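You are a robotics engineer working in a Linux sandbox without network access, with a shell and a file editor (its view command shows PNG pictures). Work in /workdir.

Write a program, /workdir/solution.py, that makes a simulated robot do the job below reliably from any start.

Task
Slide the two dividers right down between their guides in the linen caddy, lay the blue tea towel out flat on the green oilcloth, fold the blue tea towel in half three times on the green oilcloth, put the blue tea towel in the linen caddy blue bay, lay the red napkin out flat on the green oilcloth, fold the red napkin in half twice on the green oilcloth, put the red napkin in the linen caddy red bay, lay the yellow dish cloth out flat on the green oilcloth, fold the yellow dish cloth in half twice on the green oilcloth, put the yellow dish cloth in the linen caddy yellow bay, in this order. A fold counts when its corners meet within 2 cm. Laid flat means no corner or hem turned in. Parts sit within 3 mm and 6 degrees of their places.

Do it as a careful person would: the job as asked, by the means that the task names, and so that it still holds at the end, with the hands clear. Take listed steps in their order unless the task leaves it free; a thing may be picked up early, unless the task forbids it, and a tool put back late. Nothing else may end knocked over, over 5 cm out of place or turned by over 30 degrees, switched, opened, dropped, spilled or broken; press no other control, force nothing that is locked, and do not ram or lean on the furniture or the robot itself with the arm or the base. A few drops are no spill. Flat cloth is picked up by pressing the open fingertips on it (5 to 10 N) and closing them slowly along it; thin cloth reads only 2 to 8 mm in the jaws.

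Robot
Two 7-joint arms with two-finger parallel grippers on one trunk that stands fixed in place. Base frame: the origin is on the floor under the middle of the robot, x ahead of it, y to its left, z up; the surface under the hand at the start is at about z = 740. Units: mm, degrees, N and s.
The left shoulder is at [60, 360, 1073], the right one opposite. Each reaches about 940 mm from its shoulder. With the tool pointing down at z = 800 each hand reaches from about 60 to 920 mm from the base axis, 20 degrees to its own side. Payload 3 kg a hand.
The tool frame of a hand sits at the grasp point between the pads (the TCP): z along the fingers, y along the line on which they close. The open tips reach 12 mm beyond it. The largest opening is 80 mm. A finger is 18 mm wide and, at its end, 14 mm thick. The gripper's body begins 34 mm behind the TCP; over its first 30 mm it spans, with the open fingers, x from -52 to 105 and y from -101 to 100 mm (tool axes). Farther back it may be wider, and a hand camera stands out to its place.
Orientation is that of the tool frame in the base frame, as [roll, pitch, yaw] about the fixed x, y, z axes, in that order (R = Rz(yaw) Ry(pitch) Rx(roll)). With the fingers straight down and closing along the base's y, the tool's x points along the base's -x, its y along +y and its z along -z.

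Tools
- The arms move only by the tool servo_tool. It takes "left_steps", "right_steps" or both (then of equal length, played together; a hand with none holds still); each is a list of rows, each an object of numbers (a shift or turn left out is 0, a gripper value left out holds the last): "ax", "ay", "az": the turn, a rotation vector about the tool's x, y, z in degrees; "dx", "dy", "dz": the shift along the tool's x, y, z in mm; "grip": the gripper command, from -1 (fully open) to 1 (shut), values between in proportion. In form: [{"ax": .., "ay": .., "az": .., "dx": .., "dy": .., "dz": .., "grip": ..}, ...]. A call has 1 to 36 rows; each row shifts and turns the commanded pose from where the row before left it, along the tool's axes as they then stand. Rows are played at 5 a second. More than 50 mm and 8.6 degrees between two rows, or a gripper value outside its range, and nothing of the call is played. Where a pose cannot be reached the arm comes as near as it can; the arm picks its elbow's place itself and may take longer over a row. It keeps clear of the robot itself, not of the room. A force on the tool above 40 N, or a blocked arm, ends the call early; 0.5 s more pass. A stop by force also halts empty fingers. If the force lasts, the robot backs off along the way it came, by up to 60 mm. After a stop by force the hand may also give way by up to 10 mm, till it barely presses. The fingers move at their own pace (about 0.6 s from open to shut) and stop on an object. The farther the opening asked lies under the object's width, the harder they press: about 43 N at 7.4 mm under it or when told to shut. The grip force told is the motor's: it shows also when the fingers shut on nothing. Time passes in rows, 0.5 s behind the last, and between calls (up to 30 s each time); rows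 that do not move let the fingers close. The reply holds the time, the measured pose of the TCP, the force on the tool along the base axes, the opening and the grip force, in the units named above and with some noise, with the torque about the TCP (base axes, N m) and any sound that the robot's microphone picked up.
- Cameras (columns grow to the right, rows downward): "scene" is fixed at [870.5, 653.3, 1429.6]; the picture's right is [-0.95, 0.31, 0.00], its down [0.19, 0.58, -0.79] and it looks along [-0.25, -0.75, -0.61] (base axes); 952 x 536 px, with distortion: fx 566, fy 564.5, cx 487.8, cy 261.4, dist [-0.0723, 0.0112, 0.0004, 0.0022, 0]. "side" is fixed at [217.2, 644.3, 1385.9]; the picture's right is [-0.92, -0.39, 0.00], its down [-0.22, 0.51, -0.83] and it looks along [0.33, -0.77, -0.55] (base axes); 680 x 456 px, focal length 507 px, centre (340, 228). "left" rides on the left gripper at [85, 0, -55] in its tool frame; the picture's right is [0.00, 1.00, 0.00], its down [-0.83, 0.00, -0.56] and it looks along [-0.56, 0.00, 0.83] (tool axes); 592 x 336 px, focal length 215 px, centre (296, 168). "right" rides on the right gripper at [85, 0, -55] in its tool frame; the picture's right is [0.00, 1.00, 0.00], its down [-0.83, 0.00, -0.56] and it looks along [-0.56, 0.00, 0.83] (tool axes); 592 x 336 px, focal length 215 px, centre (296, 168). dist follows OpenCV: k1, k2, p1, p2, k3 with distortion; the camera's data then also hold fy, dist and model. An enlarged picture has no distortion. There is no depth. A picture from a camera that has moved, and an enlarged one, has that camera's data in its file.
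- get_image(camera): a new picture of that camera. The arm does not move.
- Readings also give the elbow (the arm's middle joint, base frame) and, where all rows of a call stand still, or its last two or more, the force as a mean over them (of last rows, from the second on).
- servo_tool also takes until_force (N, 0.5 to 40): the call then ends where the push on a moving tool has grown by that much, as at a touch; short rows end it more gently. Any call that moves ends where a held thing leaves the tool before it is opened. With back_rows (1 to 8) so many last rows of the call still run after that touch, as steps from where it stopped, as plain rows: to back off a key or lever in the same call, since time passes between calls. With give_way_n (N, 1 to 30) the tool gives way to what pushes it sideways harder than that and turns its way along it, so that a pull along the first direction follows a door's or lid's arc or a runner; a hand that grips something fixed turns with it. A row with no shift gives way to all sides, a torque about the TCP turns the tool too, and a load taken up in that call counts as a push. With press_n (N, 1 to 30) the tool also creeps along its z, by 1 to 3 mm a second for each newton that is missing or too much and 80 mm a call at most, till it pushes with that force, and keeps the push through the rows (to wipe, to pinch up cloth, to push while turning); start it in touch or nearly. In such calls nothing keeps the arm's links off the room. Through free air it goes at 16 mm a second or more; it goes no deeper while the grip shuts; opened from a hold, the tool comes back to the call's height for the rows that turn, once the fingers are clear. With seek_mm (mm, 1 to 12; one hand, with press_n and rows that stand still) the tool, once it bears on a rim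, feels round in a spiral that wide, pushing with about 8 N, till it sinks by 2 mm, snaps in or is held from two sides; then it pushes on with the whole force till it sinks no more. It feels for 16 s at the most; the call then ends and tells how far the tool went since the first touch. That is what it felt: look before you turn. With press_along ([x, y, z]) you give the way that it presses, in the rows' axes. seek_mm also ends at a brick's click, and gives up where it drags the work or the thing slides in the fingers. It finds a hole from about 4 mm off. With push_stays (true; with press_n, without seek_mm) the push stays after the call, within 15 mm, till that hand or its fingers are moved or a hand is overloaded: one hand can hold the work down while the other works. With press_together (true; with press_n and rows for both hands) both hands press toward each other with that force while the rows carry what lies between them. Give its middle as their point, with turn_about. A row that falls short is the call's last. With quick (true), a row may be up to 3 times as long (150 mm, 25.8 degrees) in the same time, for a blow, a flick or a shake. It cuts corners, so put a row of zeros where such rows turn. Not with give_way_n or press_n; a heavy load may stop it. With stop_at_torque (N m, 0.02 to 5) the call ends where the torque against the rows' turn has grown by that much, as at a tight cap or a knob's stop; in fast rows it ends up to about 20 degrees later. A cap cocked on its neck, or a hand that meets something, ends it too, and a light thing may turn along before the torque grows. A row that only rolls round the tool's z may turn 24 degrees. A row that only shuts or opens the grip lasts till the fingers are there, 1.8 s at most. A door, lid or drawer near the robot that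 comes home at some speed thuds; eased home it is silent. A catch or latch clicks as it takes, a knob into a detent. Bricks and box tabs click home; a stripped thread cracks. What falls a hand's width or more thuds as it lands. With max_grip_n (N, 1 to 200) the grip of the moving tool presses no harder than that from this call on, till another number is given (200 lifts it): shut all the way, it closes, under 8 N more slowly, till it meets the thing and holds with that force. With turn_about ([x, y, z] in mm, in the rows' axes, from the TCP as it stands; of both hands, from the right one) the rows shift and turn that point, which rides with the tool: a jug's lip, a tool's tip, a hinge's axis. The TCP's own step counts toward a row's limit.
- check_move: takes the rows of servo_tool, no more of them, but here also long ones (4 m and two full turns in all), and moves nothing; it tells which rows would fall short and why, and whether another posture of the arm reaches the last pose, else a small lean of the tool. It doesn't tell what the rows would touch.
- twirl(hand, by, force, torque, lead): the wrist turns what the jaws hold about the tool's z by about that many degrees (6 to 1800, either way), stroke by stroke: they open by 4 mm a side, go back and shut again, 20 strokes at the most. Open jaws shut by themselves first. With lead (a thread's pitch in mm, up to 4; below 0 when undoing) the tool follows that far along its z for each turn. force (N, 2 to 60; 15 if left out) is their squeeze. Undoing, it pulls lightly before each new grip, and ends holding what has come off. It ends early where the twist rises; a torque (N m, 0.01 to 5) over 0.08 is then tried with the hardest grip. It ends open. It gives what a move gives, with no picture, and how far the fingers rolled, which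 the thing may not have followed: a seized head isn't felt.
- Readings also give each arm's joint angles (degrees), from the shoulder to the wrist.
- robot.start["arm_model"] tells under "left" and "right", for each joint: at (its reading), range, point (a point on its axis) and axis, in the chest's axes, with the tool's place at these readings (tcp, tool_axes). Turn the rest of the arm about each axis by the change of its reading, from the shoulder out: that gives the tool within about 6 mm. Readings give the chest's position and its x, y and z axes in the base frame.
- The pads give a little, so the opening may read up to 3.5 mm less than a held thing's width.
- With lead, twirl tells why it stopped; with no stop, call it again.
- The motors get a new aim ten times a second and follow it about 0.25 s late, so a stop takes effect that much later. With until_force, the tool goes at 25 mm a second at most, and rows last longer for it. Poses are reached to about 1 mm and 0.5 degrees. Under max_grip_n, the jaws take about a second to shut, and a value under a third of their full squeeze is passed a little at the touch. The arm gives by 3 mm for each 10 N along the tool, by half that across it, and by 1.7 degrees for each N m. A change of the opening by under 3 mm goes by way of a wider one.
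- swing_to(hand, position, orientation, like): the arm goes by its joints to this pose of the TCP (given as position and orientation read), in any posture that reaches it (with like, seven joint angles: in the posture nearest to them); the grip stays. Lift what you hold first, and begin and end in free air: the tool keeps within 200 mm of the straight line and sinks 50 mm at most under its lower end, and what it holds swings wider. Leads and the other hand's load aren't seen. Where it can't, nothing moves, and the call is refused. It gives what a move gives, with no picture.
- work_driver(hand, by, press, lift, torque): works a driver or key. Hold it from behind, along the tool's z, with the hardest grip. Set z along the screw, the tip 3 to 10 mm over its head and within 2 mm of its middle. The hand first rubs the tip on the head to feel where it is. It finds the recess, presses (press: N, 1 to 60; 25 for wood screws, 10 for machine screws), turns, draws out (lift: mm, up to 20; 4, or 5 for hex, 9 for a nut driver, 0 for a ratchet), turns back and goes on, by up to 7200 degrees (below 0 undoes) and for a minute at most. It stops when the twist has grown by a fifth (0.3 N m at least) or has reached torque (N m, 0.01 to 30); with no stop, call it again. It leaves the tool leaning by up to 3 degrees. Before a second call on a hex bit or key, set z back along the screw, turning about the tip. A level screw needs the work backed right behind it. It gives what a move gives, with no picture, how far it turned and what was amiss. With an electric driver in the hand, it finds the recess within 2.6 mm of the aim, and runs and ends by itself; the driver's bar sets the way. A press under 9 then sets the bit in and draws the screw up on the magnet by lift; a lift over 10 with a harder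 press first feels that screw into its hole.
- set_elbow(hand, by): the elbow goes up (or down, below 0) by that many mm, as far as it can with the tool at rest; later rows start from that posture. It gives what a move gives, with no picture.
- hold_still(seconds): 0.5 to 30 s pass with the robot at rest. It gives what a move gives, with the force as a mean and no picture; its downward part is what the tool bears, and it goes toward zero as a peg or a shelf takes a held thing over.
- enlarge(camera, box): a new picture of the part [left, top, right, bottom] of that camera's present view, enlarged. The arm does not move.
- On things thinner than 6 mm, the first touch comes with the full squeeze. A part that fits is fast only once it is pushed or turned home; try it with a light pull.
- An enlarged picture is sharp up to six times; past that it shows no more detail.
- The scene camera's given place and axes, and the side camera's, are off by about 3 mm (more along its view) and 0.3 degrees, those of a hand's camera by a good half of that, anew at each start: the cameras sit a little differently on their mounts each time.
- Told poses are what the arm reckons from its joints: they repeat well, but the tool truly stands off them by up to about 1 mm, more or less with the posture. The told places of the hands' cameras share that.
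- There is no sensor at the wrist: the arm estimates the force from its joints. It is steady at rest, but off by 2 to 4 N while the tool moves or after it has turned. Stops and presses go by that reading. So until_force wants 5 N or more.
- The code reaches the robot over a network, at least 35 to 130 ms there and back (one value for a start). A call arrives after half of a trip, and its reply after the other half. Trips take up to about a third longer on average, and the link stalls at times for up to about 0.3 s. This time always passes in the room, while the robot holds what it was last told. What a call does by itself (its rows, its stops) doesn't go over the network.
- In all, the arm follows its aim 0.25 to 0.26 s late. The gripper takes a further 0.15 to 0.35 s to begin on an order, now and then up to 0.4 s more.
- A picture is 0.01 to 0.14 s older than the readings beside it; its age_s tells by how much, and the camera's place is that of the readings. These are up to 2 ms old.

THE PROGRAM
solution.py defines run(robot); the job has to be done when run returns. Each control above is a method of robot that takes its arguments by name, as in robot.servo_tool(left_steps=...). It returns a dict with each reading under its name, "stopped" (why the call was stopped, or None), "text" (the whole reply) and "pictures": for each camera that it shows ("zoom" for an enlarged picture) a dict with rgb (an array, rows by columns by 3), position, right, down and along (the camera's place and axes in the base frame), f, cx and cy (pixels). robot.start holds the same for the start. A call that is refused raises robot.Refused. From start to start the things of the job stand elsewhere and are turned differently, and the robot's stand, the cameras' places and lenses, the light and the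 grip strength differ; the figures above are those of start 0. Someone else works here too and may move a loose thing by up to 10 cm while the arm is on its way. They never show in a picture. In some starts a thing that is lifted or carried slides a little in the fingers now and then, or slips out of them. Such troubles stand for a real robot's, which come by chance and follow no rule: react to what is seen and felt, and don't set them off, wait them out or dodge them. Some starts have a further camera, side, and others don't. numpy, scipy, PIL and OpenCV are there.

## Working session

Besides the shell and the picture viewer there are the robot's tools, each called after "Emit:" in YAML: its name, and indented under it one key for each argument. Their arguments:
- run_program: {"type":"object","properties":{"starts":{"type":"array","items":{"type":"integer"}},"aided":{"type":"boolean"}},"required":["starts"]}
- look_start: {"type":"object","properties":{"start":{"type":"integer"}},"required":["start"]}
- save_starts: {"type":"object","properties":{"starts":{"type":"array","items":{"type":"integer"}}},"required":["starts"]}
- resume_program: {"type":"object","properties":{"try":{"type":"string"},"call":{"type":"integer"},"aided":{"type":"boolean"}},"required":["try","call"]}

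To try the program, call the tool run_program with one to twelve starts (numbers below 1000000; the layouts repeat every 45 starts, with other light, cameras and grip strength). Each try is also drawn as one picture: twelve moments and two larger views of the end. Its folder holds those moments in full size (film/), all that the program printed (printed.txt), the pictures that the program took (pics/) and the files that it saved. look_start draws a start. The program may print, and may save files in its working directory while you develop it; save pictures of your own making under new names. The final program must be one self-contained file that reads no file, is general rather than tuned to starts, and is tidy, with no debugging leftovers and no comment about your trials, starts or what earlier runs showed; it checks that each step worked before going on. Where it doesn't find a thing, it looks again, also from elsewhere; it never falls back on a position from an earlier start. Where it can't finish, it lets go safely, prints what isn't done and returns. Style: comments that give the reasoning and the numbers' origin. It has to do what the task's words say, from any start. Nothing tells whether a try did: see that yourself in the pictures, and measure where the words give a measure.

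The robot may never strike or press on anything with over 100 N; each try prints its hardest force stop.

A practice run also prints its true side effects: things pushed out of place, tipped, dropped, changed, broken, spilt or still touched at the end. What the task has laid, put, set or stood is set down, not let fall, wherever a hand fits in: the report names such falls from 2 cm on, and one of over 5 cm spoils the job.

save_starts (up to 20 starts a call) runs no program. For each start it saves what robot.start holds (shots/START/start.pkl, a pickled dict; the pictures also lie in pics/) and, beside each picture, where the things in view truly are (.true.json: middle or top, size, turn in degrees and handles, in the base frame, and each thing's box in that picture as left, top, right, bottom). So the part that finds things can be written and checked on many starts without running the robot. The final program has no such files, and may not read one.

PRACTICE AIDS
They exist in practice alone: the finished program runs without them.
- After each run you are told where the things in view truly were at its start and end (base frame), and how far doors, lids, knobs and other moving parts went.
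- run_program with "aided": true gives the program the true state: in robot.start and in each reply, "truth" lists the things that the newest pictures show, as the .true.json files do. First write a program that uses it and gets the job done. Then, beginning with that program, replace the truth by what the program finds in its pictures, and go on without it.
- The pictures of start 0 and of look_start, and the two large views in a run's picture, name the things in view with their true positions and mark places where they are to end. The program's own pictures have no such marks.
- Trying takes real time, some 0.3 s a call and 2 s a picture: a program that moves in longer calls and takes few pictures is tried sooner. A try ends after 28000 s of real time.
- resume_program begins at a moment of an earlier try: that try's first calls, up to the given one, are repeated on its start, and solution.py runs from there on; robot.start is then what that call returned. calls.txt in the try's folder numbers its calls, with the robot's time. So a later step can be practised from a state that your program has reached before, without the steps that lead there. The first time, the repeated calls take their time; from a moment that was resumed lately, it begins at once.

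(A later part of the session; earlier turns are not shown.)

View /workdir/view/m0.png

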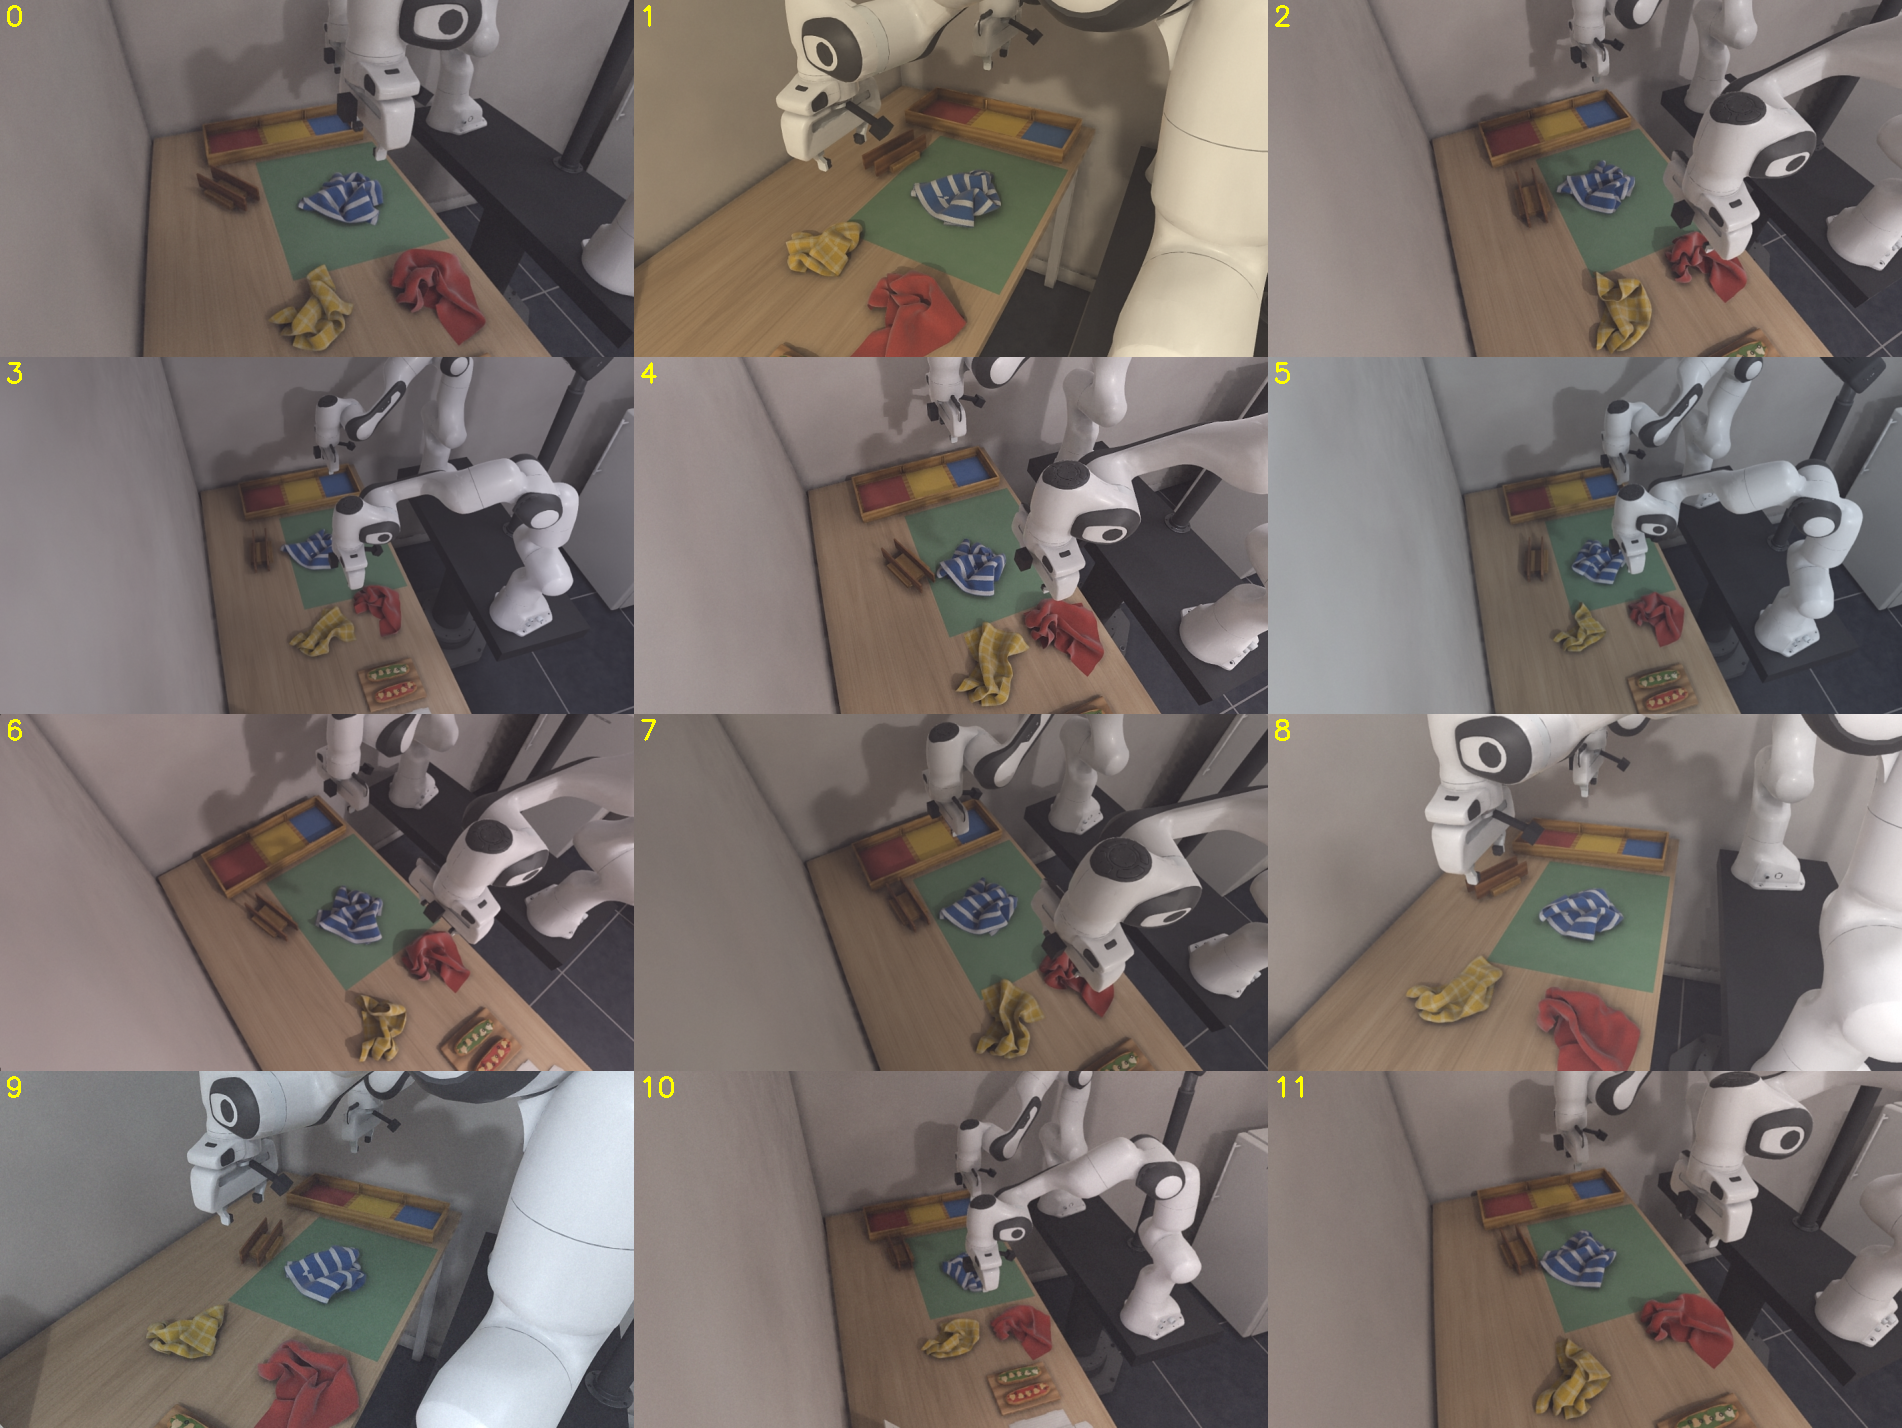

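View /workdir/view/m1.png

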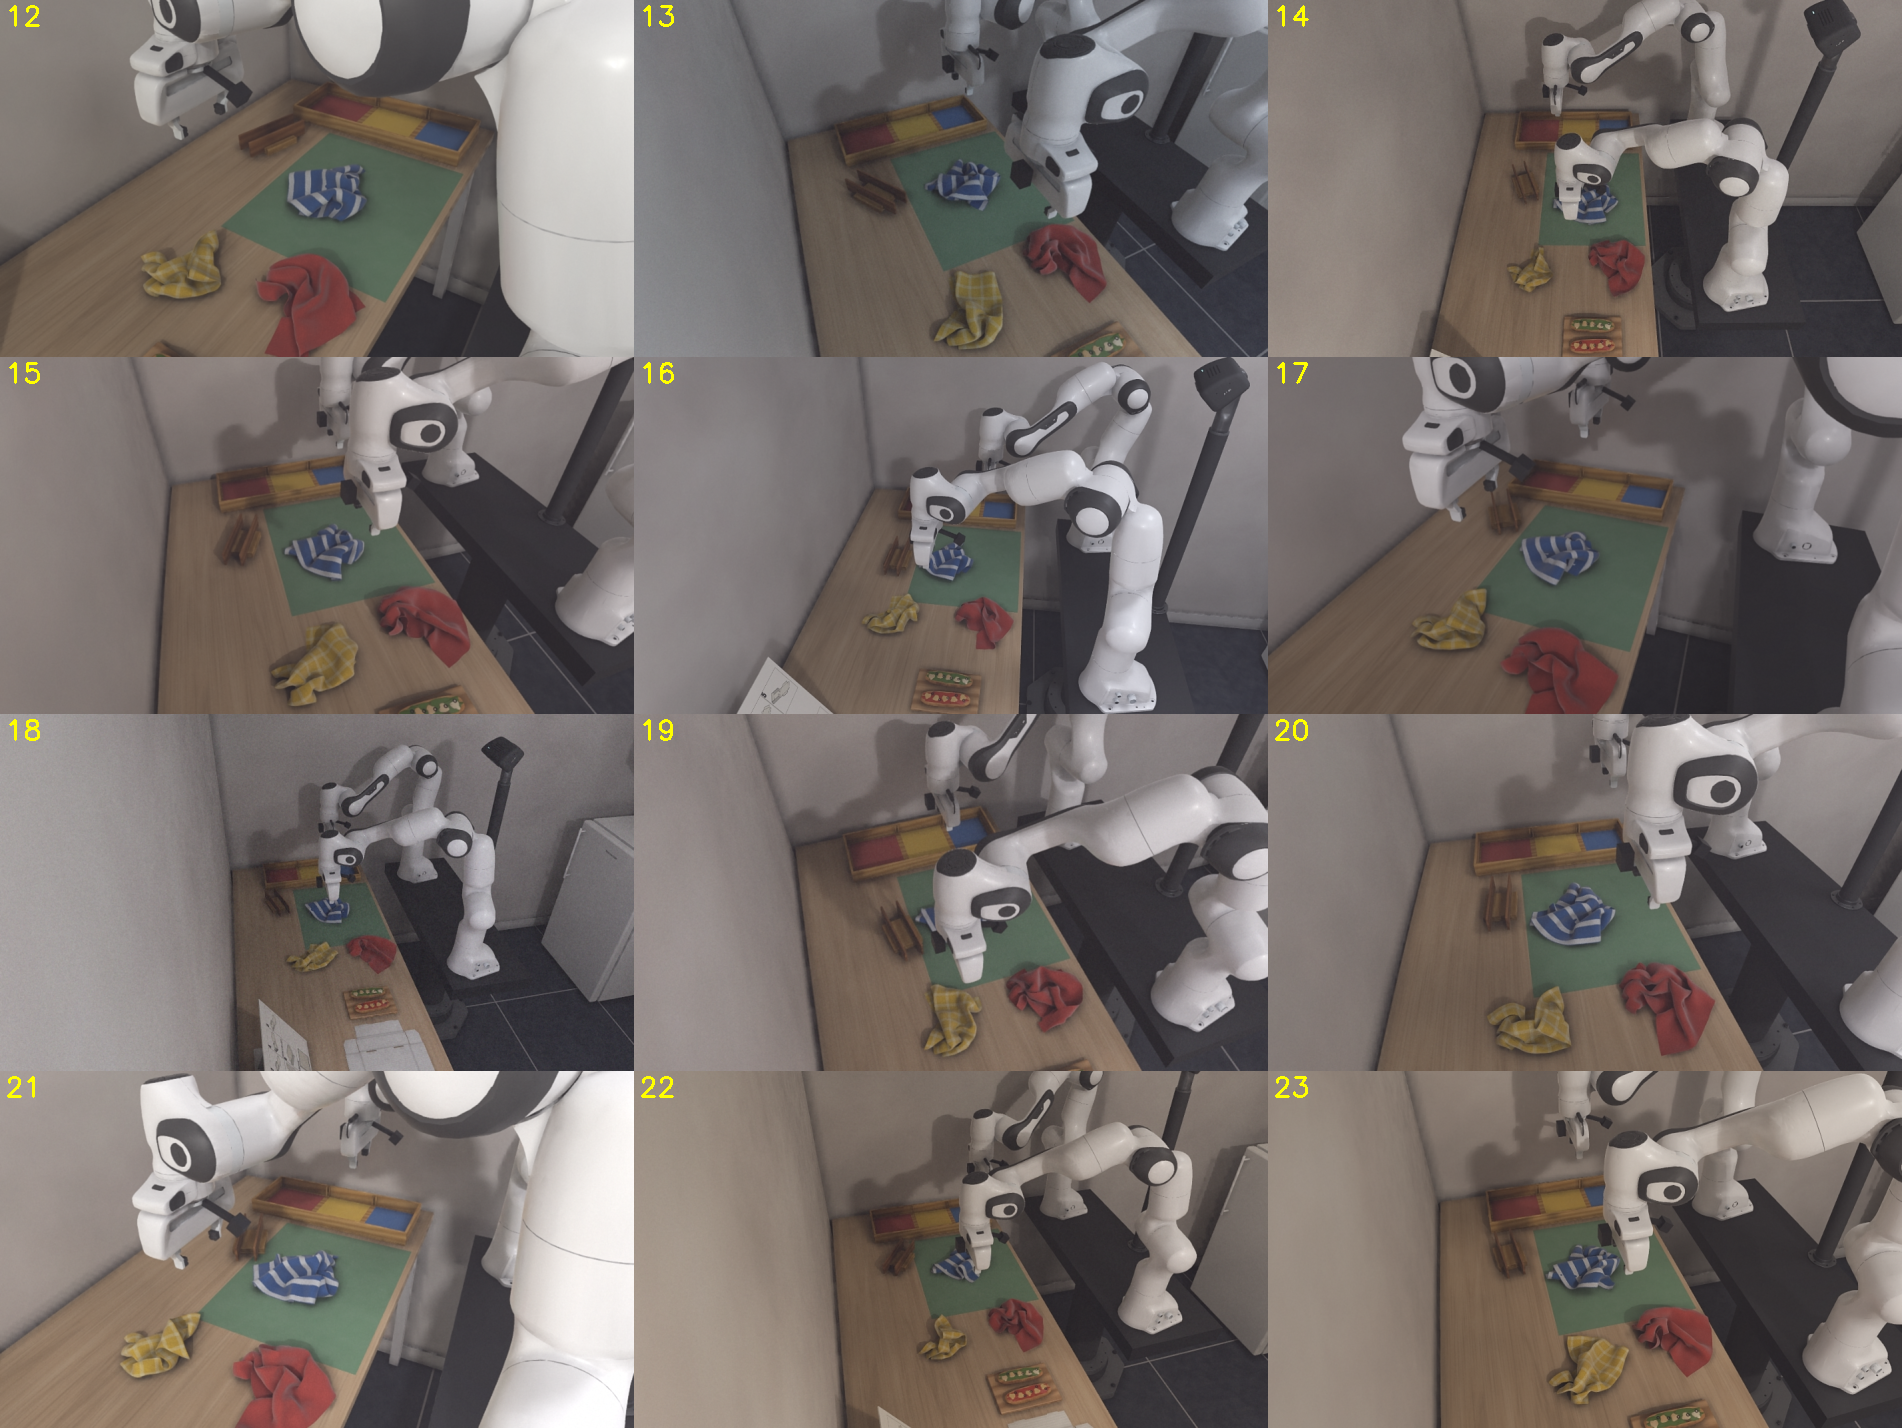

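```bash
cd /workdir; cat > solution.py <<'E'
import time, numpy as np, cv2
from scipy.spatial.transform import Rotation as Rot
def run(robot):
    st={'r':robot.start}
    def pose(h):
        r=st['r']; return np.array(r[h+'_position']), Rot.from_euler('xyz',r[h+'_orientation'],degrees=True)
    def go(h,p,R,**kw):
        p0,R0=pose(h); p=np.array(p,float)
        rv=(R0.inv()*R).as_rotvec()
        n=int(max(1,np.ceil(np.linalg.norm(p-p0)/45),np.ceil(np.degrees(np.linalg.norm(rv))/8)))
        rows=[]
        for i in range(n):
            Ri=R0*Rot.from_rotvec(rv*i/n)
            d=Ri.inv().apply((p-p0)/n); a=np.degrees(rv/n)
            rows.append(dict(dx=d[0],dy=d[1],dz=d[2],ax=a[0],ay=a[1],az=a[2]))
        t=time.time()
        st['r']=robot.servo_tool(**{h+'_steps':rows},**kw)
        print('move',n,'rows real',round(time.time()-t,2),'pics',list(st['r'].get('pictures',{})), st['r']['time_s'])
    def down(yaw,tilt=0):
        return Rot.from_euler('z',yaw,degrees=True)*Rot.from_euler('xyz',[180,0,180],degrees=True)*Rot.from_euler('y',tilt,degrees=True)
    print([m for m in dir(robot) if not m.startswith('_')])
    go('right',[650,-400,900],down(0))
    print(st['r']['text']); print(list(st['r']))
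    for c in ['right','scene']:
        t=time.time(); r=robot.get_image(camera=c); print('img',c,time.time()-t, r['time_s'] if 'time_s' in r else None, list(r))
    t=time.time(); r=robot.enlarge(camera='right',box=[100,0,400,200]); print('enl',time.time()-t, {k:(v.shape if k=='rgb' else v) for k,v in r['pictures']['zoom'].items()})
    t=time.time(); r=robot.enlarge(camera='right',box=[0,0,592,336]); print('enl',time.time()-t, {k:(v.shape if k=='rgb' else v) for k,v in r['pictures']['zoom'].items()})
    t=time.time(); r=robot.enlarge(camera='right',box=[200,20,300,120]); print('enl',time.time()-t, {k:(v.shape if k=='rgb' else v) for k,v in r['pictures']['zoom'].items()})
    go('right',[830,-200,880],down(0))
    r=robot.enlarge(camera='right',box=[150,0,450,200])
    go('right',[640,-70,950],down(0,30))
    r=robot.enlarge(camera='right',box=[150,40,450,280])
    go('left',[560,260,950],down(0,30))
    r=robot.enlarge(camera='left',box=[150,40,450,280])
    r=robot.enlarge(camera='scene',box=[400,360,750,536])
    t=time.time(); r=robot.hold_still(seconds=5); print('hold5',time.time()-t)
    print(r['text'])
    print(robot.check_move(left_steps=[dict(dx=-500)]))
E
```

```text
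(no output)
```

Emit:
run_program:
  starts: [0]
  aided: true

```text
start 0: the program ran to its end; ended at 15 s after 15 calls; force stops 0; side effects: none; picture: runs/004_start0/film.png
truly, at the start (base frame, mm): divider middle [848.0, -209.0, 769.0], turned 127.0 degrees; divider middle [888.0, -179.0, 769.0], turned 127.0 degrees; blue tea towel middle [556.0, -70.0, 759.0], its own corners [[541.0, -188.0, 742.0], [501.0, -84.0, 741.0], [529.0, 46.0, 741.0], [687.0, -107.0, 746.0]], 26% lying open; green oilcloth top [571.0, -90.0, 740.0], turned 90.0 degrees; linen caddy blue bay top [476.0, -445.0, 746.0], turned 90.0 degrees; red napkin middle [502.0, 259.0, 763.0], its own corners [[526.0, 204.0, 741.0], [572.0, 306.0, 763.0], [511.0, 393.0, 741.0], [426.0, 203.0, 741.0]], 31% lying open; linen caddy red bay top [814.0, -445.0, 746.0], turned 90.0 degrees; yellow dish cloth middle [747.0, 242.0, 756.0], its own corners [[845.0, 229.0, 749.0], [793.0, 272.0, 741.0], [667.0, 242.0, 741.0], [727.0, 134.0, 741.0]], 26% lying open; linen caddy yellow bay top [636.0, -445.0, 746.0], turned 90.0 degrees; linen caddy middle [654.0, -445.0, 762.0], turned -90.0 degrees
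truly, at the end (base frame, mm): divider middle [848.0, -209.0, 769.0], turned 127.0 degrees; divider middle [888.0, -179.0, 769.0], turned 127.0 degrees; blue tea towel middle [556.0, -70.0, 759.0], its own corners [[541.0, -188.0, 742.0], [501.0, -84.0, 741.0], [529.0, 46.0, 741.0], [687.0, -107.0, 746.0]], 26% lying open; green oilcloth top [571.0, -90.0, 740.0], turned 90.0 degrees; linen caddy blue bay top [476.0, -445.0, 746.0], turned 90.0 degrees; red napkin middle [502.0, 259.0, 763.0], its own corners [[526.0, 204.0, 741.0], [572.0, 306.0, 763.0], [511.0, 393.0, 741.0], [426.0, 203.0, 741.0]], 31% lying open; linen caddy red bay top [814.0, -445.0, 746.0], turned 90.0 degrees; yellow dish cloth middle [747.0, 242.0, 756.0], its own corners [[845.0, 229.0, 749.0], [793.0, 272.0, 741.0], [667.0, 242.0, 741.0], [727.0, 134.0, 741.0]], 26% lying open; linen caddy yellow bay top [636.0, -445.0, 746.0], turned 90.0 degrees; green baguette pizza middle [566.0, 461.0, 761.0], turned 88.0 degrees; serving board middle [566.0, 495.0, 746.0], turned 90.0 degrees; divider stand middle [868.0, -194.0, 750.0], turned 127.0 degrees; red baguette pizza middle [566.0, 529.0, 761.0], turned 93.0 degrees; pizza box inner wall middle [566.0, 621.0, 741.0], turned to -0.0 degrees (shut 90.0, open 0.0); linen caddy middle [654.0, -445.0, 762.0], turned -90.0 degrees; pizza box wall top middle [566.0, 650.0, 741.0], turned to -0.0 degrees (shut 90.0, open 0.0)
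truly, parts that move: pizza box inner wall turns from 90 (shut) to 0 (open) degrees: -0 at the start, -0 to -0 on the way, -0 at the end; pizza box wall top turns from 90 (shut) to 0 (open) degrees: -0 at the start, -0 to -0 on the way, -0 at the end
_z': [746.0, 792.0]}, {'name': 'blue tea towel', 'centre': [556.0, -70.0, 759.0], 'corners': [[460.0, -88.0, 746.0], [541.0, -188.0, 742.0], [700.0, -72.0, 753.0], [529.0, 46.0, 741.0]], 'top_z': 808.0, 'own_corners': [[541.0, -188.0, 742.0], [501.0, -84.0, 741.0], [529.0, 46.0, 741.0], [687.0, -107.0, 746.0]], 'lies_open': 0.26}, {'name': 'green oilcloth', 'top': [571.0, -90.0, 740.0], 'size': [470.0, 400.0], 'yaw': 90.0}, {'name': 'linen caddy blue bay', 'top': [476.0, -445.0, 746.0], 'size': [184.0, 142.0], 'yaw': 90.0}, {'name': 'red napkin', 'centre': [502.0, 259.0, 763.0], 'corners': [[398.0, 207.0, 746.0], [573.0, 209.0, 746.0], [511.0, 393.0, 741.0], [440.0, 374.0, 752.0]], 'top_z': 806.0, 'own_corners': [[526.0, 204.0, 741.0], [572.0, 306.0, 763.0], [511.0, 393.0, 741.0], [426.0, 203.0, 741.0]], 'lies_open': 0.31}, {'name': 'linen caddy red bay', 'top': [814.0, -445.0, 746.0], 'size': [184.0, 178.0], 'yaw': 90.0}, {'name': 'yellow dish cloth', 'centre': [747.0, 242.0, 756.0], 'corners': [[667.0, 242.0, 741.0], [727.0, 134.0, 741.0], [845.0, 229.0, 749.0], [756.0, 320.0, 748.0]], 'top_z': 795.0, 'own_corners': [[845.0, 229.0, 749.0], [793.0, 272.0, 741.0], [667.0, 242.0, 741.0], [727.0, 134.0, 741.0]], 'lies_open': 0.26}, {'name': 'linen caddy yellow bay', 'top': [636.0, -445.0, 746.0], 'size': [184.0, 158.0], 'yaw': 90.0}, {'name': 'green baguette pizza', 'centre': [566.0, 461.0, 761.0], 'size': [43.0, 142.0, 18.0], 'yaw': 88.0, 'tilt': 0, 'foot_top_z': [752.0, 769.0]}, {'name': 'serving board', 'centre': [566.0,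 495.0, 746.0], 'size': [140.0, 190.0, 12.0], 'yaw': 90.0, 'tilt': 0, 'foot_top_z': [740.0, 752.0]}, {'name': 'divider stand', 'centre': [868.0, -194.0, 750.0], 'size': [100.0, 90.0, 20.0], 'yaw': 127.0, 'tilt': 0, 'foot_top_z': [740.0, 760.0]}, {'name': 'red baguette pizza', 'centre': [566.0, 529.0, 761.0], 'size': [43.0, 142.0, 18.0], 'yaw': 93.0, 'tilt': 0, 'foot_top_z': [752.0, 769.0]}, {'name': 'pizza box inner wall', 'centre': [566.0, 621.0, 741.0], 'handles': [[566.0, 603.0, 741.0]], 'moves': 'turns', 'axis': [-1.0, 0.0, 0.0], 'pivot': [566.0, 647.0, 741.0], 'now': -0.0, 'shut_open': [90.0, 0.0]}, {'name': 'linen caddy', 'centre': [654.0, -445.0, 762.0], 'size': [202.0, 516.0, 45.0], 'yaw': -90.0, 'tilt': 0, 'foot_top_z': [740.0, 785.0]}, {'name': 'pizza box wall top', 'centre': [566.0, 650.0, 741.0], 'moves': 'turns', 'axis': [-1.0, 0.0, 0.0], 'pivot': [566.0, 654.0, 741.0], 'now': -0.0, 'shut_open': [90.0, 0.0]}], 'pictures': {}}
```

```bash
cd /workdir; ls -R runs/004_start0 | head -80; cut -c1-500 runs/004_start0/printed.txt; cat runs/004_start0/calls.txt | cut -c1-200
```

```text
runs/004_start0:
calls.txt
film
film.png
pics
printed.txt
solution.py

runs/004_start0/film:
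00_0s.png
01_0s.png
02_2s.png
03_2s.png
04_2s.png
05_9s.png
06_9s.png
07_14s.png
08_14s.png
09_14s.png
10_15s.png
11_15s.png

runs/004_start0/pics:
000_left.json
000_left.png
000_right.json
000_right.png
000_scene.json
000_scene.png
000_side.json
000_side.png
002_right.json
002_right.png
003_scene.json
003_scene.png
004_zoom.json
004_zoom.png
005_zoom.json
005_zoom.png
006_zoom.json
006_zoom.png
008_zoom.json
008_zoom.png
010_zoom.json
010_zoom.png
013_zoom.json
013_zoom.png
014_zoom.json
014_zoom.png
['Refused', 'start']
move 5 rows real 0.92 pics [] 1.6
time_s: 1.6
left_position: [624.9, 156.2, 1089.0]
left_orientation: [-179.9, 0.1, -180.0]
left_ft_force: [0.6, 0.1, -0.8]
left_moment: [0.08, 0.08, 0.02]
left_finger_gap: 80.0
left_grasp_force: 0.1
left_joint angles: [16.0, 8.3, 4.1, 105.2, -0.6, 66.4, 20.3]
left_elbow: [180.9, 319.0, 1374.2]
right_position: [649.5, -400.9, 900.8]
right_orientation: [-180.0, -0.2, -179.9]
right_ft_force: [-0.6, -0.2, 0.5]
right_moment: [0.03, -0.04, 0.11]
right_finger_gap: 80.0
right_grasp_force: 0.1
right_joint angles: [-4.6, 20.4, 0.6, 118.0, -0.3, 41.8, -3.9]
right_elbow: [247.1, -374.1, 1340.3]
right joints allow a turn about the tool's z of: [130.0, -240.0]
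chest position: [-0.1, -0.0, 1072.9]
chest axes: [[1.0, 0.0001, 0.0002], [-0.0001, 1.0, -0.0001], [-0.0002, 0.0001, 1.0]]
['stopped', 'text', 'time_s', 'left_position', 'left_orientation', 'left_ft_force', 'left_moment', 'left_finger_gap', 'left_grasp_force', 'left_joint angles', 'left_elbow', 'right_position', 'right_orientation', 'right_ft_force', 'right_moment', 'right_finger_gap', 'right_grasp_force', 'right_joint angles', 'right_elbow', "right joints allow a turn about the tool's z of", 'chest position', 'chest axes', 'truth', 'pictures']
img right 0.47200536727905273 None ['stopped', 'text', 'taken', 'truth', 'pictures']
img scene 0.9853579998016357 None ['stopped', 'text', 'taken', 'truth', 'pictures']
enl 0.3128242492675781 {'position': array([ 564.8, -399.7,  954.8]), 'right': array([-0.0026,  1.    , -0.001 ]), 'down': array([0.8283, 0.0027, 0.5602]), 'along': array([ 5.602e-01,  6.000e-04, -8.283e-01]), 'f': 361.1, 'cx': 373.3, 'cy': 282.2, 'age_s': 0.033, 'rgb': (336, 592, 3)}
enl 0.35521411895751953 {'position': array([ 564.7, -399.6,  954.7]), 'right': array([-0.0027,  1.    , -0.0011]), 'down': array([0.8282, 0.0029, 0.5603]), 'along': array([ 5.603e-01,  6.000e-04, -8.283e-01]), 'f': 215.0, 'cx': 296.0, 'cy': 168.0, 'age_s': 0.03, 'rgb': (336, 592, 3)}
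enl 0.40117979049682617 {'position': array([ 564.7, -399.5,  954.8]), 'right': array([-0.0029,  1.    , -0.0011]), 'down': array([0.8281, 0.003 , 0.5605]), 'along': array([ 5.605e-01,  7.000e-04, -8.281e-01]), 'f': 722.3, 'cx': 450.6, 'cy': 497.3, 'age_s': 0.051, 'rgb': (336, 592, 3)}
move 7 rows real 1.22 pics [] 4.5
move 6 rows real 1.19 pics [] 6.6
move 5 rows real 0.97 pics [] 8.5
hold5 2.6392805576324463
time_s: 14.4
left_position: [559.8, 259.9, 950.3]
left_orientation: [-179.8, -30.0, -179.9]
left_ft_force: [0.0, 1.0, 0.8]
left_mean force: [-0.04, 0.95, 0.82]
left_moment: [-0.01, 0.04, 0.01]
left_finger_gap: 80.0
left_grasp_force: 0.1
left_joint angles: [8.9, 19.1, 0.7, 108.8, 4.8, 81.7, 7.7]
left_elbow: [239.1, 331.0, 1344.0]
right_position: [640.0, -69.8, 949.8]
right_orientation: [179.9, -29.5, 179.8]
right_ft_force: [1.6, -1.5, 1.7]
right_mean force: [1.57, -1.31, 1.53]
right_moment: [0.05, 0.2, -0.04]
right_finger_gap: 80.0
right_grasp_force: 0.0
right_joint angles: [16.6, 43.7, 9.4, 70.0, 5.7, 93.6, 24.2]
right_elbow: [322.0, -268.1, 1245.0]
chest position: [0.1, -0.1, 1072.9]
chest axes: [[1.0, 0.0, 0.0], [0.0, 1.0, 0.0], [0.0, 0.0, 1.0]]
{'stopped': None, 'text': 'left hand would fall short: row 1 (row 1: the arm is stretched; short by 286.0 mm and 0.0 degrees; no clear posture reaches the last pose from here)', 'left hand would fall short': 'row 1 (row 1: the arm is stretched; short by 286.0 mm and 0.0 degrees; no clear posture reaches the last pose from here)', 'truth': [{'name': 'divider', 'centre': [848.0, -209.0, 769.0], 'size': [186.0, 6.0, 46.0], 'yaw': 127.0, 'tilt': 0, 'foot_top_z': [746.0, 792.0]}, {'name': 'divider', 
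1 1.6 s servo_tool
2 1.7 s get_image
3 1.8 s get_image
4 2.0 s enlarge
5 2.1 s enlarge
6 2.4 s enlarge
7 4.5 s servo_tool
8 4.6 s enlarge
9 6.6 s servo_tool
10 6.7 s enlarge
11 8.5 s servo_tool
12 8.6 s enlarge
13 8.7 s enlarge
14 14.4 s hold_still
15 14.5 s check_move
```

```bash
cd /workdir; cat > dev/mk.py <<'E'
#!/usr/bin/env python3
"""mk.py out cols scale files... : montage"""
import sys, cv2, numpy as np, os
out, cols, w = sys.argv[1], int(sys.argv[2]), int(sys.argv[3])
ims=[]
for f in sys.argv[4:]:
    im=cv2.imread(f)
    h=int(round(im.shape[0]*w/im.shape[1]))
    im=cv2.resize(im,(w,h),interpolation=cv2.INTER_AREA if w<im.shape[1] else cv2.INTER_CUBIC)
    cv2.putText(im,os.path.basename(f)[:-4],(4,14),0,0.45,(0,255,255),1)
    ims.append(im)
rows=[]
for i in range(0,len(ims),cols):
    r=ims[i:i+cols]; H=max(x.shape[0] for x in r)
    r=[np.pad(x,((0,H-x.shape[0]),(0,0),(0,0))) for x in r]
    r=np.hstack(r); rows.append(np.pad(r,((0,0),(0,cols*w-r.shape[1]),(0,0))))
cv2.imwrite(out,np.vstack(rows))
E
chmod +x dev/mk.py; P=runs/004_start0/pics; dev/mk.py view/a.png 2 800 $P/002_right.png $P/004_zoom.png $P/006_zoom.png $P/008_zoom.png $P/010_zoom.png $P/013_zoom.png
```

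```text
(no output)
```

View /workdir/view/a.png

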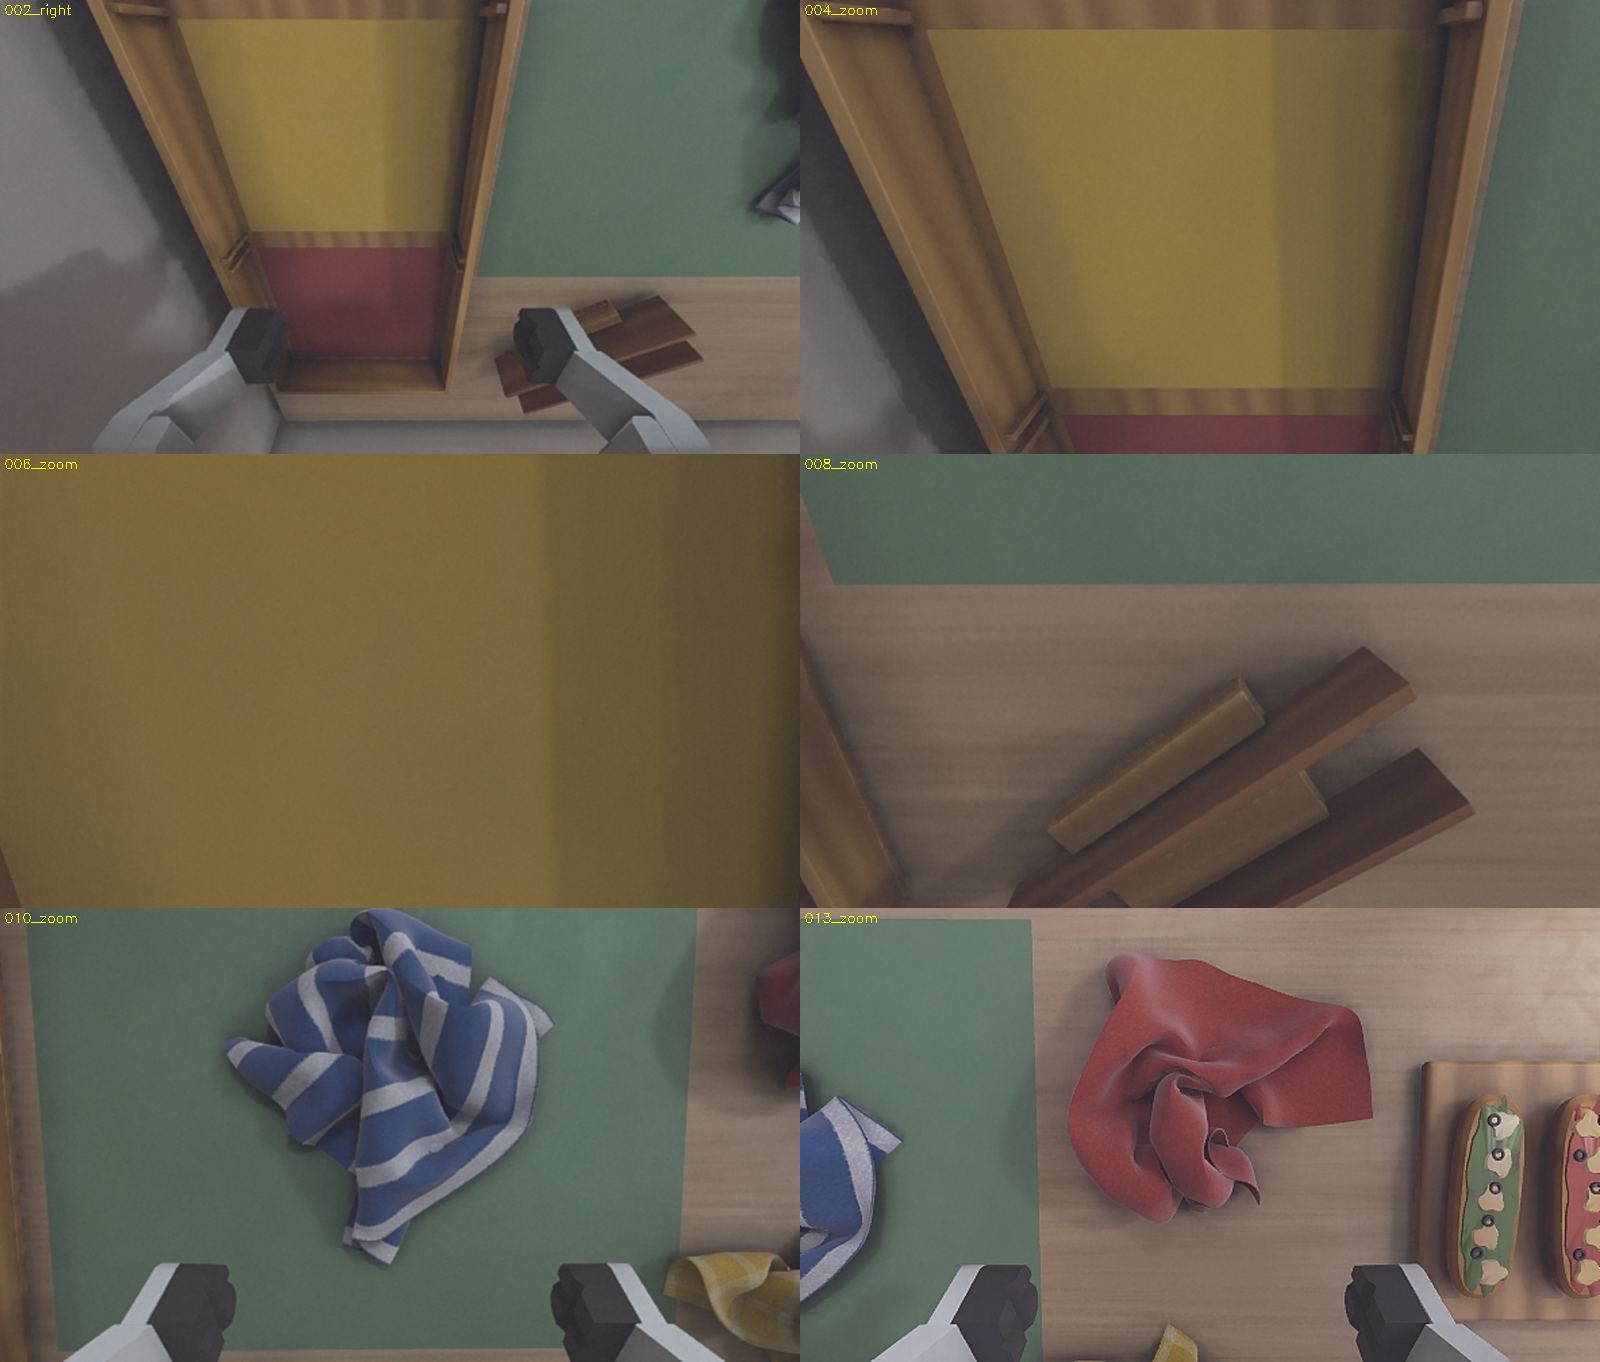

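```bash
cd /workdir; cat > dev/base0.py <<'E'
import time, math, numpy as np, cv2
from scipy.spatial.transform import Rotation as Rot
V=lambda *a: np.array(a,float)
np.set_printoptions(precision=1,suppress=True,linewidth=200)
DOWN=Rot.from_euler('xyz',[180,0,180],degrees=True)
def down(yaw=0,tilt=0,roll=0):
    return Rot.from_euler('z',yaw,degrees=True)*DOWN*Rot.from_euler('y',tilt,degrees=True)*Rot.from_euler('x',roll,degrees=True)
def gripval(gap): return float(np.clip(1-gap/40,-1,1))
class Rig:
    def __init__(s,robot):
        s.robot=robot; s.r=robot.start; s.truth=robot.start.get('truth'); s.t0=time.time(); s.n=0
        if 'left_position' not in s.r: s.r=robot.hold_still(seconds=0.5)
        s.cmd={}; s.sync('left'); s.sync('right')
    def meas(s,h): return V(*s.r[h+'_position']), Rot.from_euler('xyz',s.r[h+'_orientation'],degrees=True)
    def sync(s,h): s.cmd[h]=s.meas(h)
    def call(s,name,**kw):
        r=getattr(s.robot,name)(**kw); s.n+=1
        if 'left_position' in r: s.r=r
        if 'truth' in r: s.truth=r['truth']
        if r.get('stopped'): print('   stopped:',r['stopped'])
        return r
    def play(s,paths,grips=None,**kw):
        n=max(len(p) for p in paths.values())
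        for k in range(0,n,36):
            a={}
            for h,path in paths.items():
                p0,R0=s.cmd[h]; rows=[]
                for i in range(k,min(n,k+36)):
                    p,R=path[min(i,len(path)-1)]
                    d=R0.inv().apply(p-p0); w=(R0.inv()*R).as_rotvec(degrees=True)
                    row=dict(dx=d[0],dy=d[1],dz=d[2],ax=w[0],ay=w[1],az=w[2])
                    if grips and h in grips: row['grip']=gripval(grips[h][min(i,len(grips[h])-1)])
                    rows.append({q:float(v) for q,v in row.items()}); p0,R0=p,R
                a[h+'_steps']=rows; s.cmd[h]=(p0,R0)
            r=s.call('servo_tool',**a,**kw)
            if r['stopped'] or 'press_n' in kw:
                for h in paths: s.sync(h)
                if r['stopped']: return r
        return r
    def go(s,speed=220,gap=None,kw={},**goals):
        g={h:(V(*v[0]),v[1] if v[1] is not None else s.cmd[h][1]) for h,v in goals.items()}
        n=1
        for h,(p,R) in g.items():
            p0,R0=s.cmd[h]
            n=max(n,math.ceil(np.linalg.norm(p-p0)/(speed/5)),math.ceil(np.degrees((R0.inv()*R).magnitude())/8.3))
        paths={}
        for h,(p,R) in g.items():
            p0,R0=s.cmd[h]; w=(R0.inv()*R).as_rotvec()
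            paths[h]=[(p0+(p-p0)*i/n,R0*Rot.from_rotvec(w*i/n)) for i in range(1,n+1)]
        return s.play(paths,{h:[gap] for h in g} if gap is not None else None,**kw)
    def grip(s,hs,gaps,**kw):
        hs=[hs] if isinstance(hs,str) else hs
        return s.play({h:[s.cmd[h]]*len(gaps) for h in hs},{h:gaps for h in hs},**kw)
    def wait(s,t): return s.call('hold_still',seconds=t)
    def pic(s,c,box=None):
        return s.call('get_image',camera=c)['pictures'][c] if box is None else s.call('enlarge',camera=c,box=[int(b) for b in box])['pictures']['zoom']
    def thing(s,name): return [t for t in s.truth if t['name']==name][0]
    def log(s,msg,h=None,name=None):
        o=f"[{s.n} t={s.r['time_s']} real={time.time()-s.t0:.0f}] {msg}"
        for q in ([h] if isinstance(h,str) else h or []):
            o+=f" {q[0]}:{s.r[q+'_position']} cmd{s.cmd[q][0]} F{s.r[q+'_ft_force']} gap {s.r[q+'_finger_gap']} gf {s.r[q+'_grasp_force']}"
        if name:
            t=s.thing(name); o+=f"\n      own {[[int(x) for x in c] for c in t['own_corners']]} open {t['lies_open']} top {t['top_z']}"
        print(o)
def project(pic,P):
    d=np.asarray(P,float)-pic['position']; z=d@pic['along']
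    return np.stack([pic['cx']+pic['f']*(d@pic['right'])/z,pic['cy']+pic.get('fy',pic['f'])*(d@pic['down'])/z],-1)
def zoom_on(rig,c,P,r):
    pic=rig.robot.start['pictures'][c] if c in rig.robot.start.get('pictures',{}) and c in('scene','side') else rig.pic(c)
    u=project(pic,P); k=pic['f']*r/((np.asarray(P)-pic['position'])@pic['along']); H,W=pic['rgb'].shape[:2]
    return rig.pic(c,[max(0,u[0]-k),max(0,u[1]-k),min(W,u[0]+k),min(H,u[1]+k)])
B,RD,Y='blue tea towel','red napkin','yellow dish cloth'
E
cat > dev/e1.py <<'E'
def run(robot):
    g=Rig(robot)
    t=g.thing(B); c=V(*t['own_corners'][0]); cen=V(*t['centre'])
    d=(cen-c)[:2]; d/=np.linalg.norm(d); p=c[:2]+d*15
    g.go(right=([*p,830],down(0)),left=([420,330,1050],down(0))); g.log('above','right',B)
    g.go(right=([*p,770],None),gap=50); g.log('near','right')
    g.wait(1); g.log('settled','right')
    g.pic('right',[180,130,412,300])
    g.go(right=([*p,740],None),speed=25,kw=dict(until_force=6)); g.log('touch','right',B)
    g.pic('right',[180,130,412,300])
    g.grip('right',[50,50,50,40,30,20,10,0,0,0],press_n=7); g.log('closed','right',B)
    g.pic('right',[180,130,412,300])
    g.go(right=([*p,850],None)); g.log('lifted','right',B)
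    g.pic('right',[180,130,412,300])
    g.go(right=([560,-90,1320],None)); g.log('hung','right',B)
    for i in range(4):
        g.wait(0.5); g.log('wait',None,B)
    # left camera looks at the hanging cloth, level, from the left
    g.go(left=([500,260,1050],down(-70,90+0-34)))
    for k in range(5):
        g.pic('left'); g.log('look',['left','right'],B)
        g.go(right=([560,-90,1320],down(-90+45*k))); g.wait(1)
    g.pic('scene')
E
cat dev/base0.py dev/e1.py > solution.py
```

```text
(no output)
```

Emit:
run_program:
  starts: [0]
  aided: true

```text
start 0: the program ran to its end; ended at 57 s after 32 calls; force stops 0; side effects: blue towel is still touched; picture: runs/005_start0/film.png
truly, at the start (base frame, mm): divider middle [848.0, -209.0, 769.0], turned 127.0 degrees; divider middle [888.0, -179.0, 769.0], turned 127.0 degrees; blue tea towel middle [556.0, -70.0, 759.0], its own corners [[541.0, -188.0, 742.0], [501.0, -84.0, 741.0], [529.0, 46.0, 741.0], [687.0, -107.0, 746.0]], 26% lying open; green oilcloth top [571.0, -90.0, 740.0], turned 90.0 degrees; linen caddy blue bay top [476.0, -445.0, 746.0], turned 90.0 degrees; red napkin middle [502.0, 259.0, 763.0], its own corners [[526.0, 204.0, 741.0], [572.0, 306.0, 763.0], [511.0, 393.0, 741.0], [426.0, 203.0, 741.0]], 31% lying open; linen caddy red bay top [814.0, -445.0, 746.0], turned 90.0 degrees; yellow dish cloth middle [747.0, 242.0, 756.0], its own corners [[845.0, 229.0, 749.0], [793.0, 272.0, 741.0], [667.0, 242.0, 741.0], [727.0, 134.0, 741.0]], 26% lying open; linen caddy yellow bay top [636.0, -445.0, 746.0], turned 90.0 degrees; linen caddy middle [654.0, -445.0, 762.0], turned -90.0 degrees
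truly, at the end (base frame, mm): divider middle [848.0, -209.0, 769.0], turned 127.0 degrees; divider middle [888.0, -179.0, 769.0], turned 127.0 degrees; blue tea towel middle [561.0, -68.0, 1060.0], its own corners [[561.0, -89.0, 1312.0], [545.0, -6.0, 928.0], [520.0, -98.0, 822.0], [544.0, -25.0, 1056.0]], 9% lying open; green oilcloth top [571.0, -90.0, 740.0], turned 90.0 degrees; linen caddy blue bay top [476.0, -445.0, 746.0], turned 90.0 degrees; red napkin middle [502.0, 259.0, 763.0], its own corners [[526.0, 204.0, 741.0], [572.0, 306.0, 763.0], [511.0, 393.0, 741.0], [426.0, 203.0, 741.0]], 31% lying open; linen caddy red bay top [814.0, -445.0, 746.0], turned 90.0 degrees; yellow dish cloth middle [747.0, 242.0, 756.0], its own corners [[845.0, 229.0, 749.0], [793.0, 272.0, 741.0], [667.0, 242.0, 741.0], [727.0, 134.0, 741.0]], 26% lying open; linen caddy yellow bay top [636.0, -445.0, 746.0], turned 90.0 degrees; green baguette pizza middle [566.0, 461.0, 761.0], turned 88.0 degrees; serving board middle [566.0, 495.0, 746.0], turned 90.0 degrees; red baguette pizza middle [566.0, 529.0, 761.0], turned 93.0 degrees
truly, parts that move: pizza box inner wall turns from 90 (shut) to 0 (open) degrees: -0 at the start, -0 to -0 on the way, -0 at the end
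f 16.1
      own [[544, -174, 750], [502, -97, 741], [529, 46, 741], [690, -105, 744]] open 0.27 top 804.0
[9 t=27.6 real=50] lifted r:[542.3, -173.1, 845.9] cmd[ 542.9 -173.1  850. ] F[-0.5, 1.1, -1.1] gap 2.0 gf 16.6
      own [[543, -173, 841], [502, -97, 741], [530, 46, 741], [698, -100, 743]] open 0.28 top 853.0
[11 t=30.5 real=57] hung r:[560.7, -89.6, 1317.1] cmd[ 560.  -90. 1320.] F[-0.3, 1.2, -1.1] gap 1.8 gf 16.6
      own [[561, -90, 1312], [572, -21, 939], [518, -77, 829], [586, -28, 1066]] open 0.08 top 1324.0
[12 t=31.6 real=60] wait
      own [[562, -90, 1312], [651, -82, 931], [534, -37, 829], [635, -80, 1061]] open 0.09 top 1323.0
[13 t=32.7 real=61] wait
      own [[562, -90, 1312], [612, -37, 932], [530, -74, 826], [601, -51, 1060]] open 0.09 top 1323.0
[14 t=33.8 real=63] wait
      own [[562, -90, 1312], [638, -61, 931], [542, -62, 826], [621, -65, 1060]] open 0.09 top 1323.0
[15 t=34.9 real=65] wait
      own [[562, -90, 1312], [629, -47, 932], [542, -75, 825], [612, -57, 1060]] open 0.09 top 1323.0
[17 t=37.8 real=72] look l:[500.1, 259.2, 1050.5] cmd[ 500.  260. 1050.] F[0.2, -2.4, 2.0] gap 80.0 gf 0.1 r:[561.3, -89.3, 1316.2] cmd[ 560.  -90. 1320.] F[0.4, 0.6, -1.2] gap 1.8 gf 15.7
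      own [[562, -90, 1311], [641, -51, 931], [540, -61, 826], [620, -57, 1060]] open 0.09 top 1323.0
[20 t=42.5 real=82] look l:[499.9, 259.2, 1050.2] cmd[ 500.  260. 1050.] F[0.5, -2.4, 2.4] gap 80.0 gf 0.1 r:[561.5, -89.3, 1316.3] cmd[ 560.  -90. 1320.] F[-0.2, 2.6, -3.8] gap 1.8 gf 16.0
      own [[562, -90, 1312], [584, -173, 930], [595, -83, 823], [583, -152, 1057]] open 0.09 top 1323.0
[23 t=46.0 real=89] look l:[499.9, 259.2, 1050.2] cmd[ 500.  260. 1050.] F[0.4, -2.4, 2.7] gap 80.0 gf 0.0 r:[561.5, -89.3, 1315.9] cmd[ 560.  -90. 1320.] F[0.9, 2.5, -2.6] gap 1.8 gf 15.9
      own [[562, -89, 1311], [620, -154, 928], [599, -59, 823], [613, -136, 1056]] open 0.09 top 1323.0
[26 t=49.6 real=95] look l:[499.9, 259.2, 1050.2] cmd[ 500.  260. 1050.] F[0.2, -2.7, 2.7] gap 80.0 gf 0.0 r:[561.7, -89.2, 1316.3] cmd[ 560.  -90. 1320.] F[0.0, 0.8, -1.1] gap 1.8 gf 16.3
      own [[562, -89, 1312], [648, -89, 928], [564, -43, 822], [630, -83, 1056]] open 0.09 top 1323.0
[29 t=53.2 real=102] look l:[499.9, 259.2, 1050.2] cmd[ 500.  260. 1050.] F[-0.1, -3.2, 2.5] gap 80.0 gf 0.1 r:[561.5, -89.1, 1316.1] cmd[ 560.  -90. 1320.] F[-0.8, -0.1, 0.4] gap 1.8 gf 16.3
      own [[562, -89, 1311], [619, -26, 927], [529, -58, 822], [603, -35, 1055]] open 0.09 top 1323.0
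```

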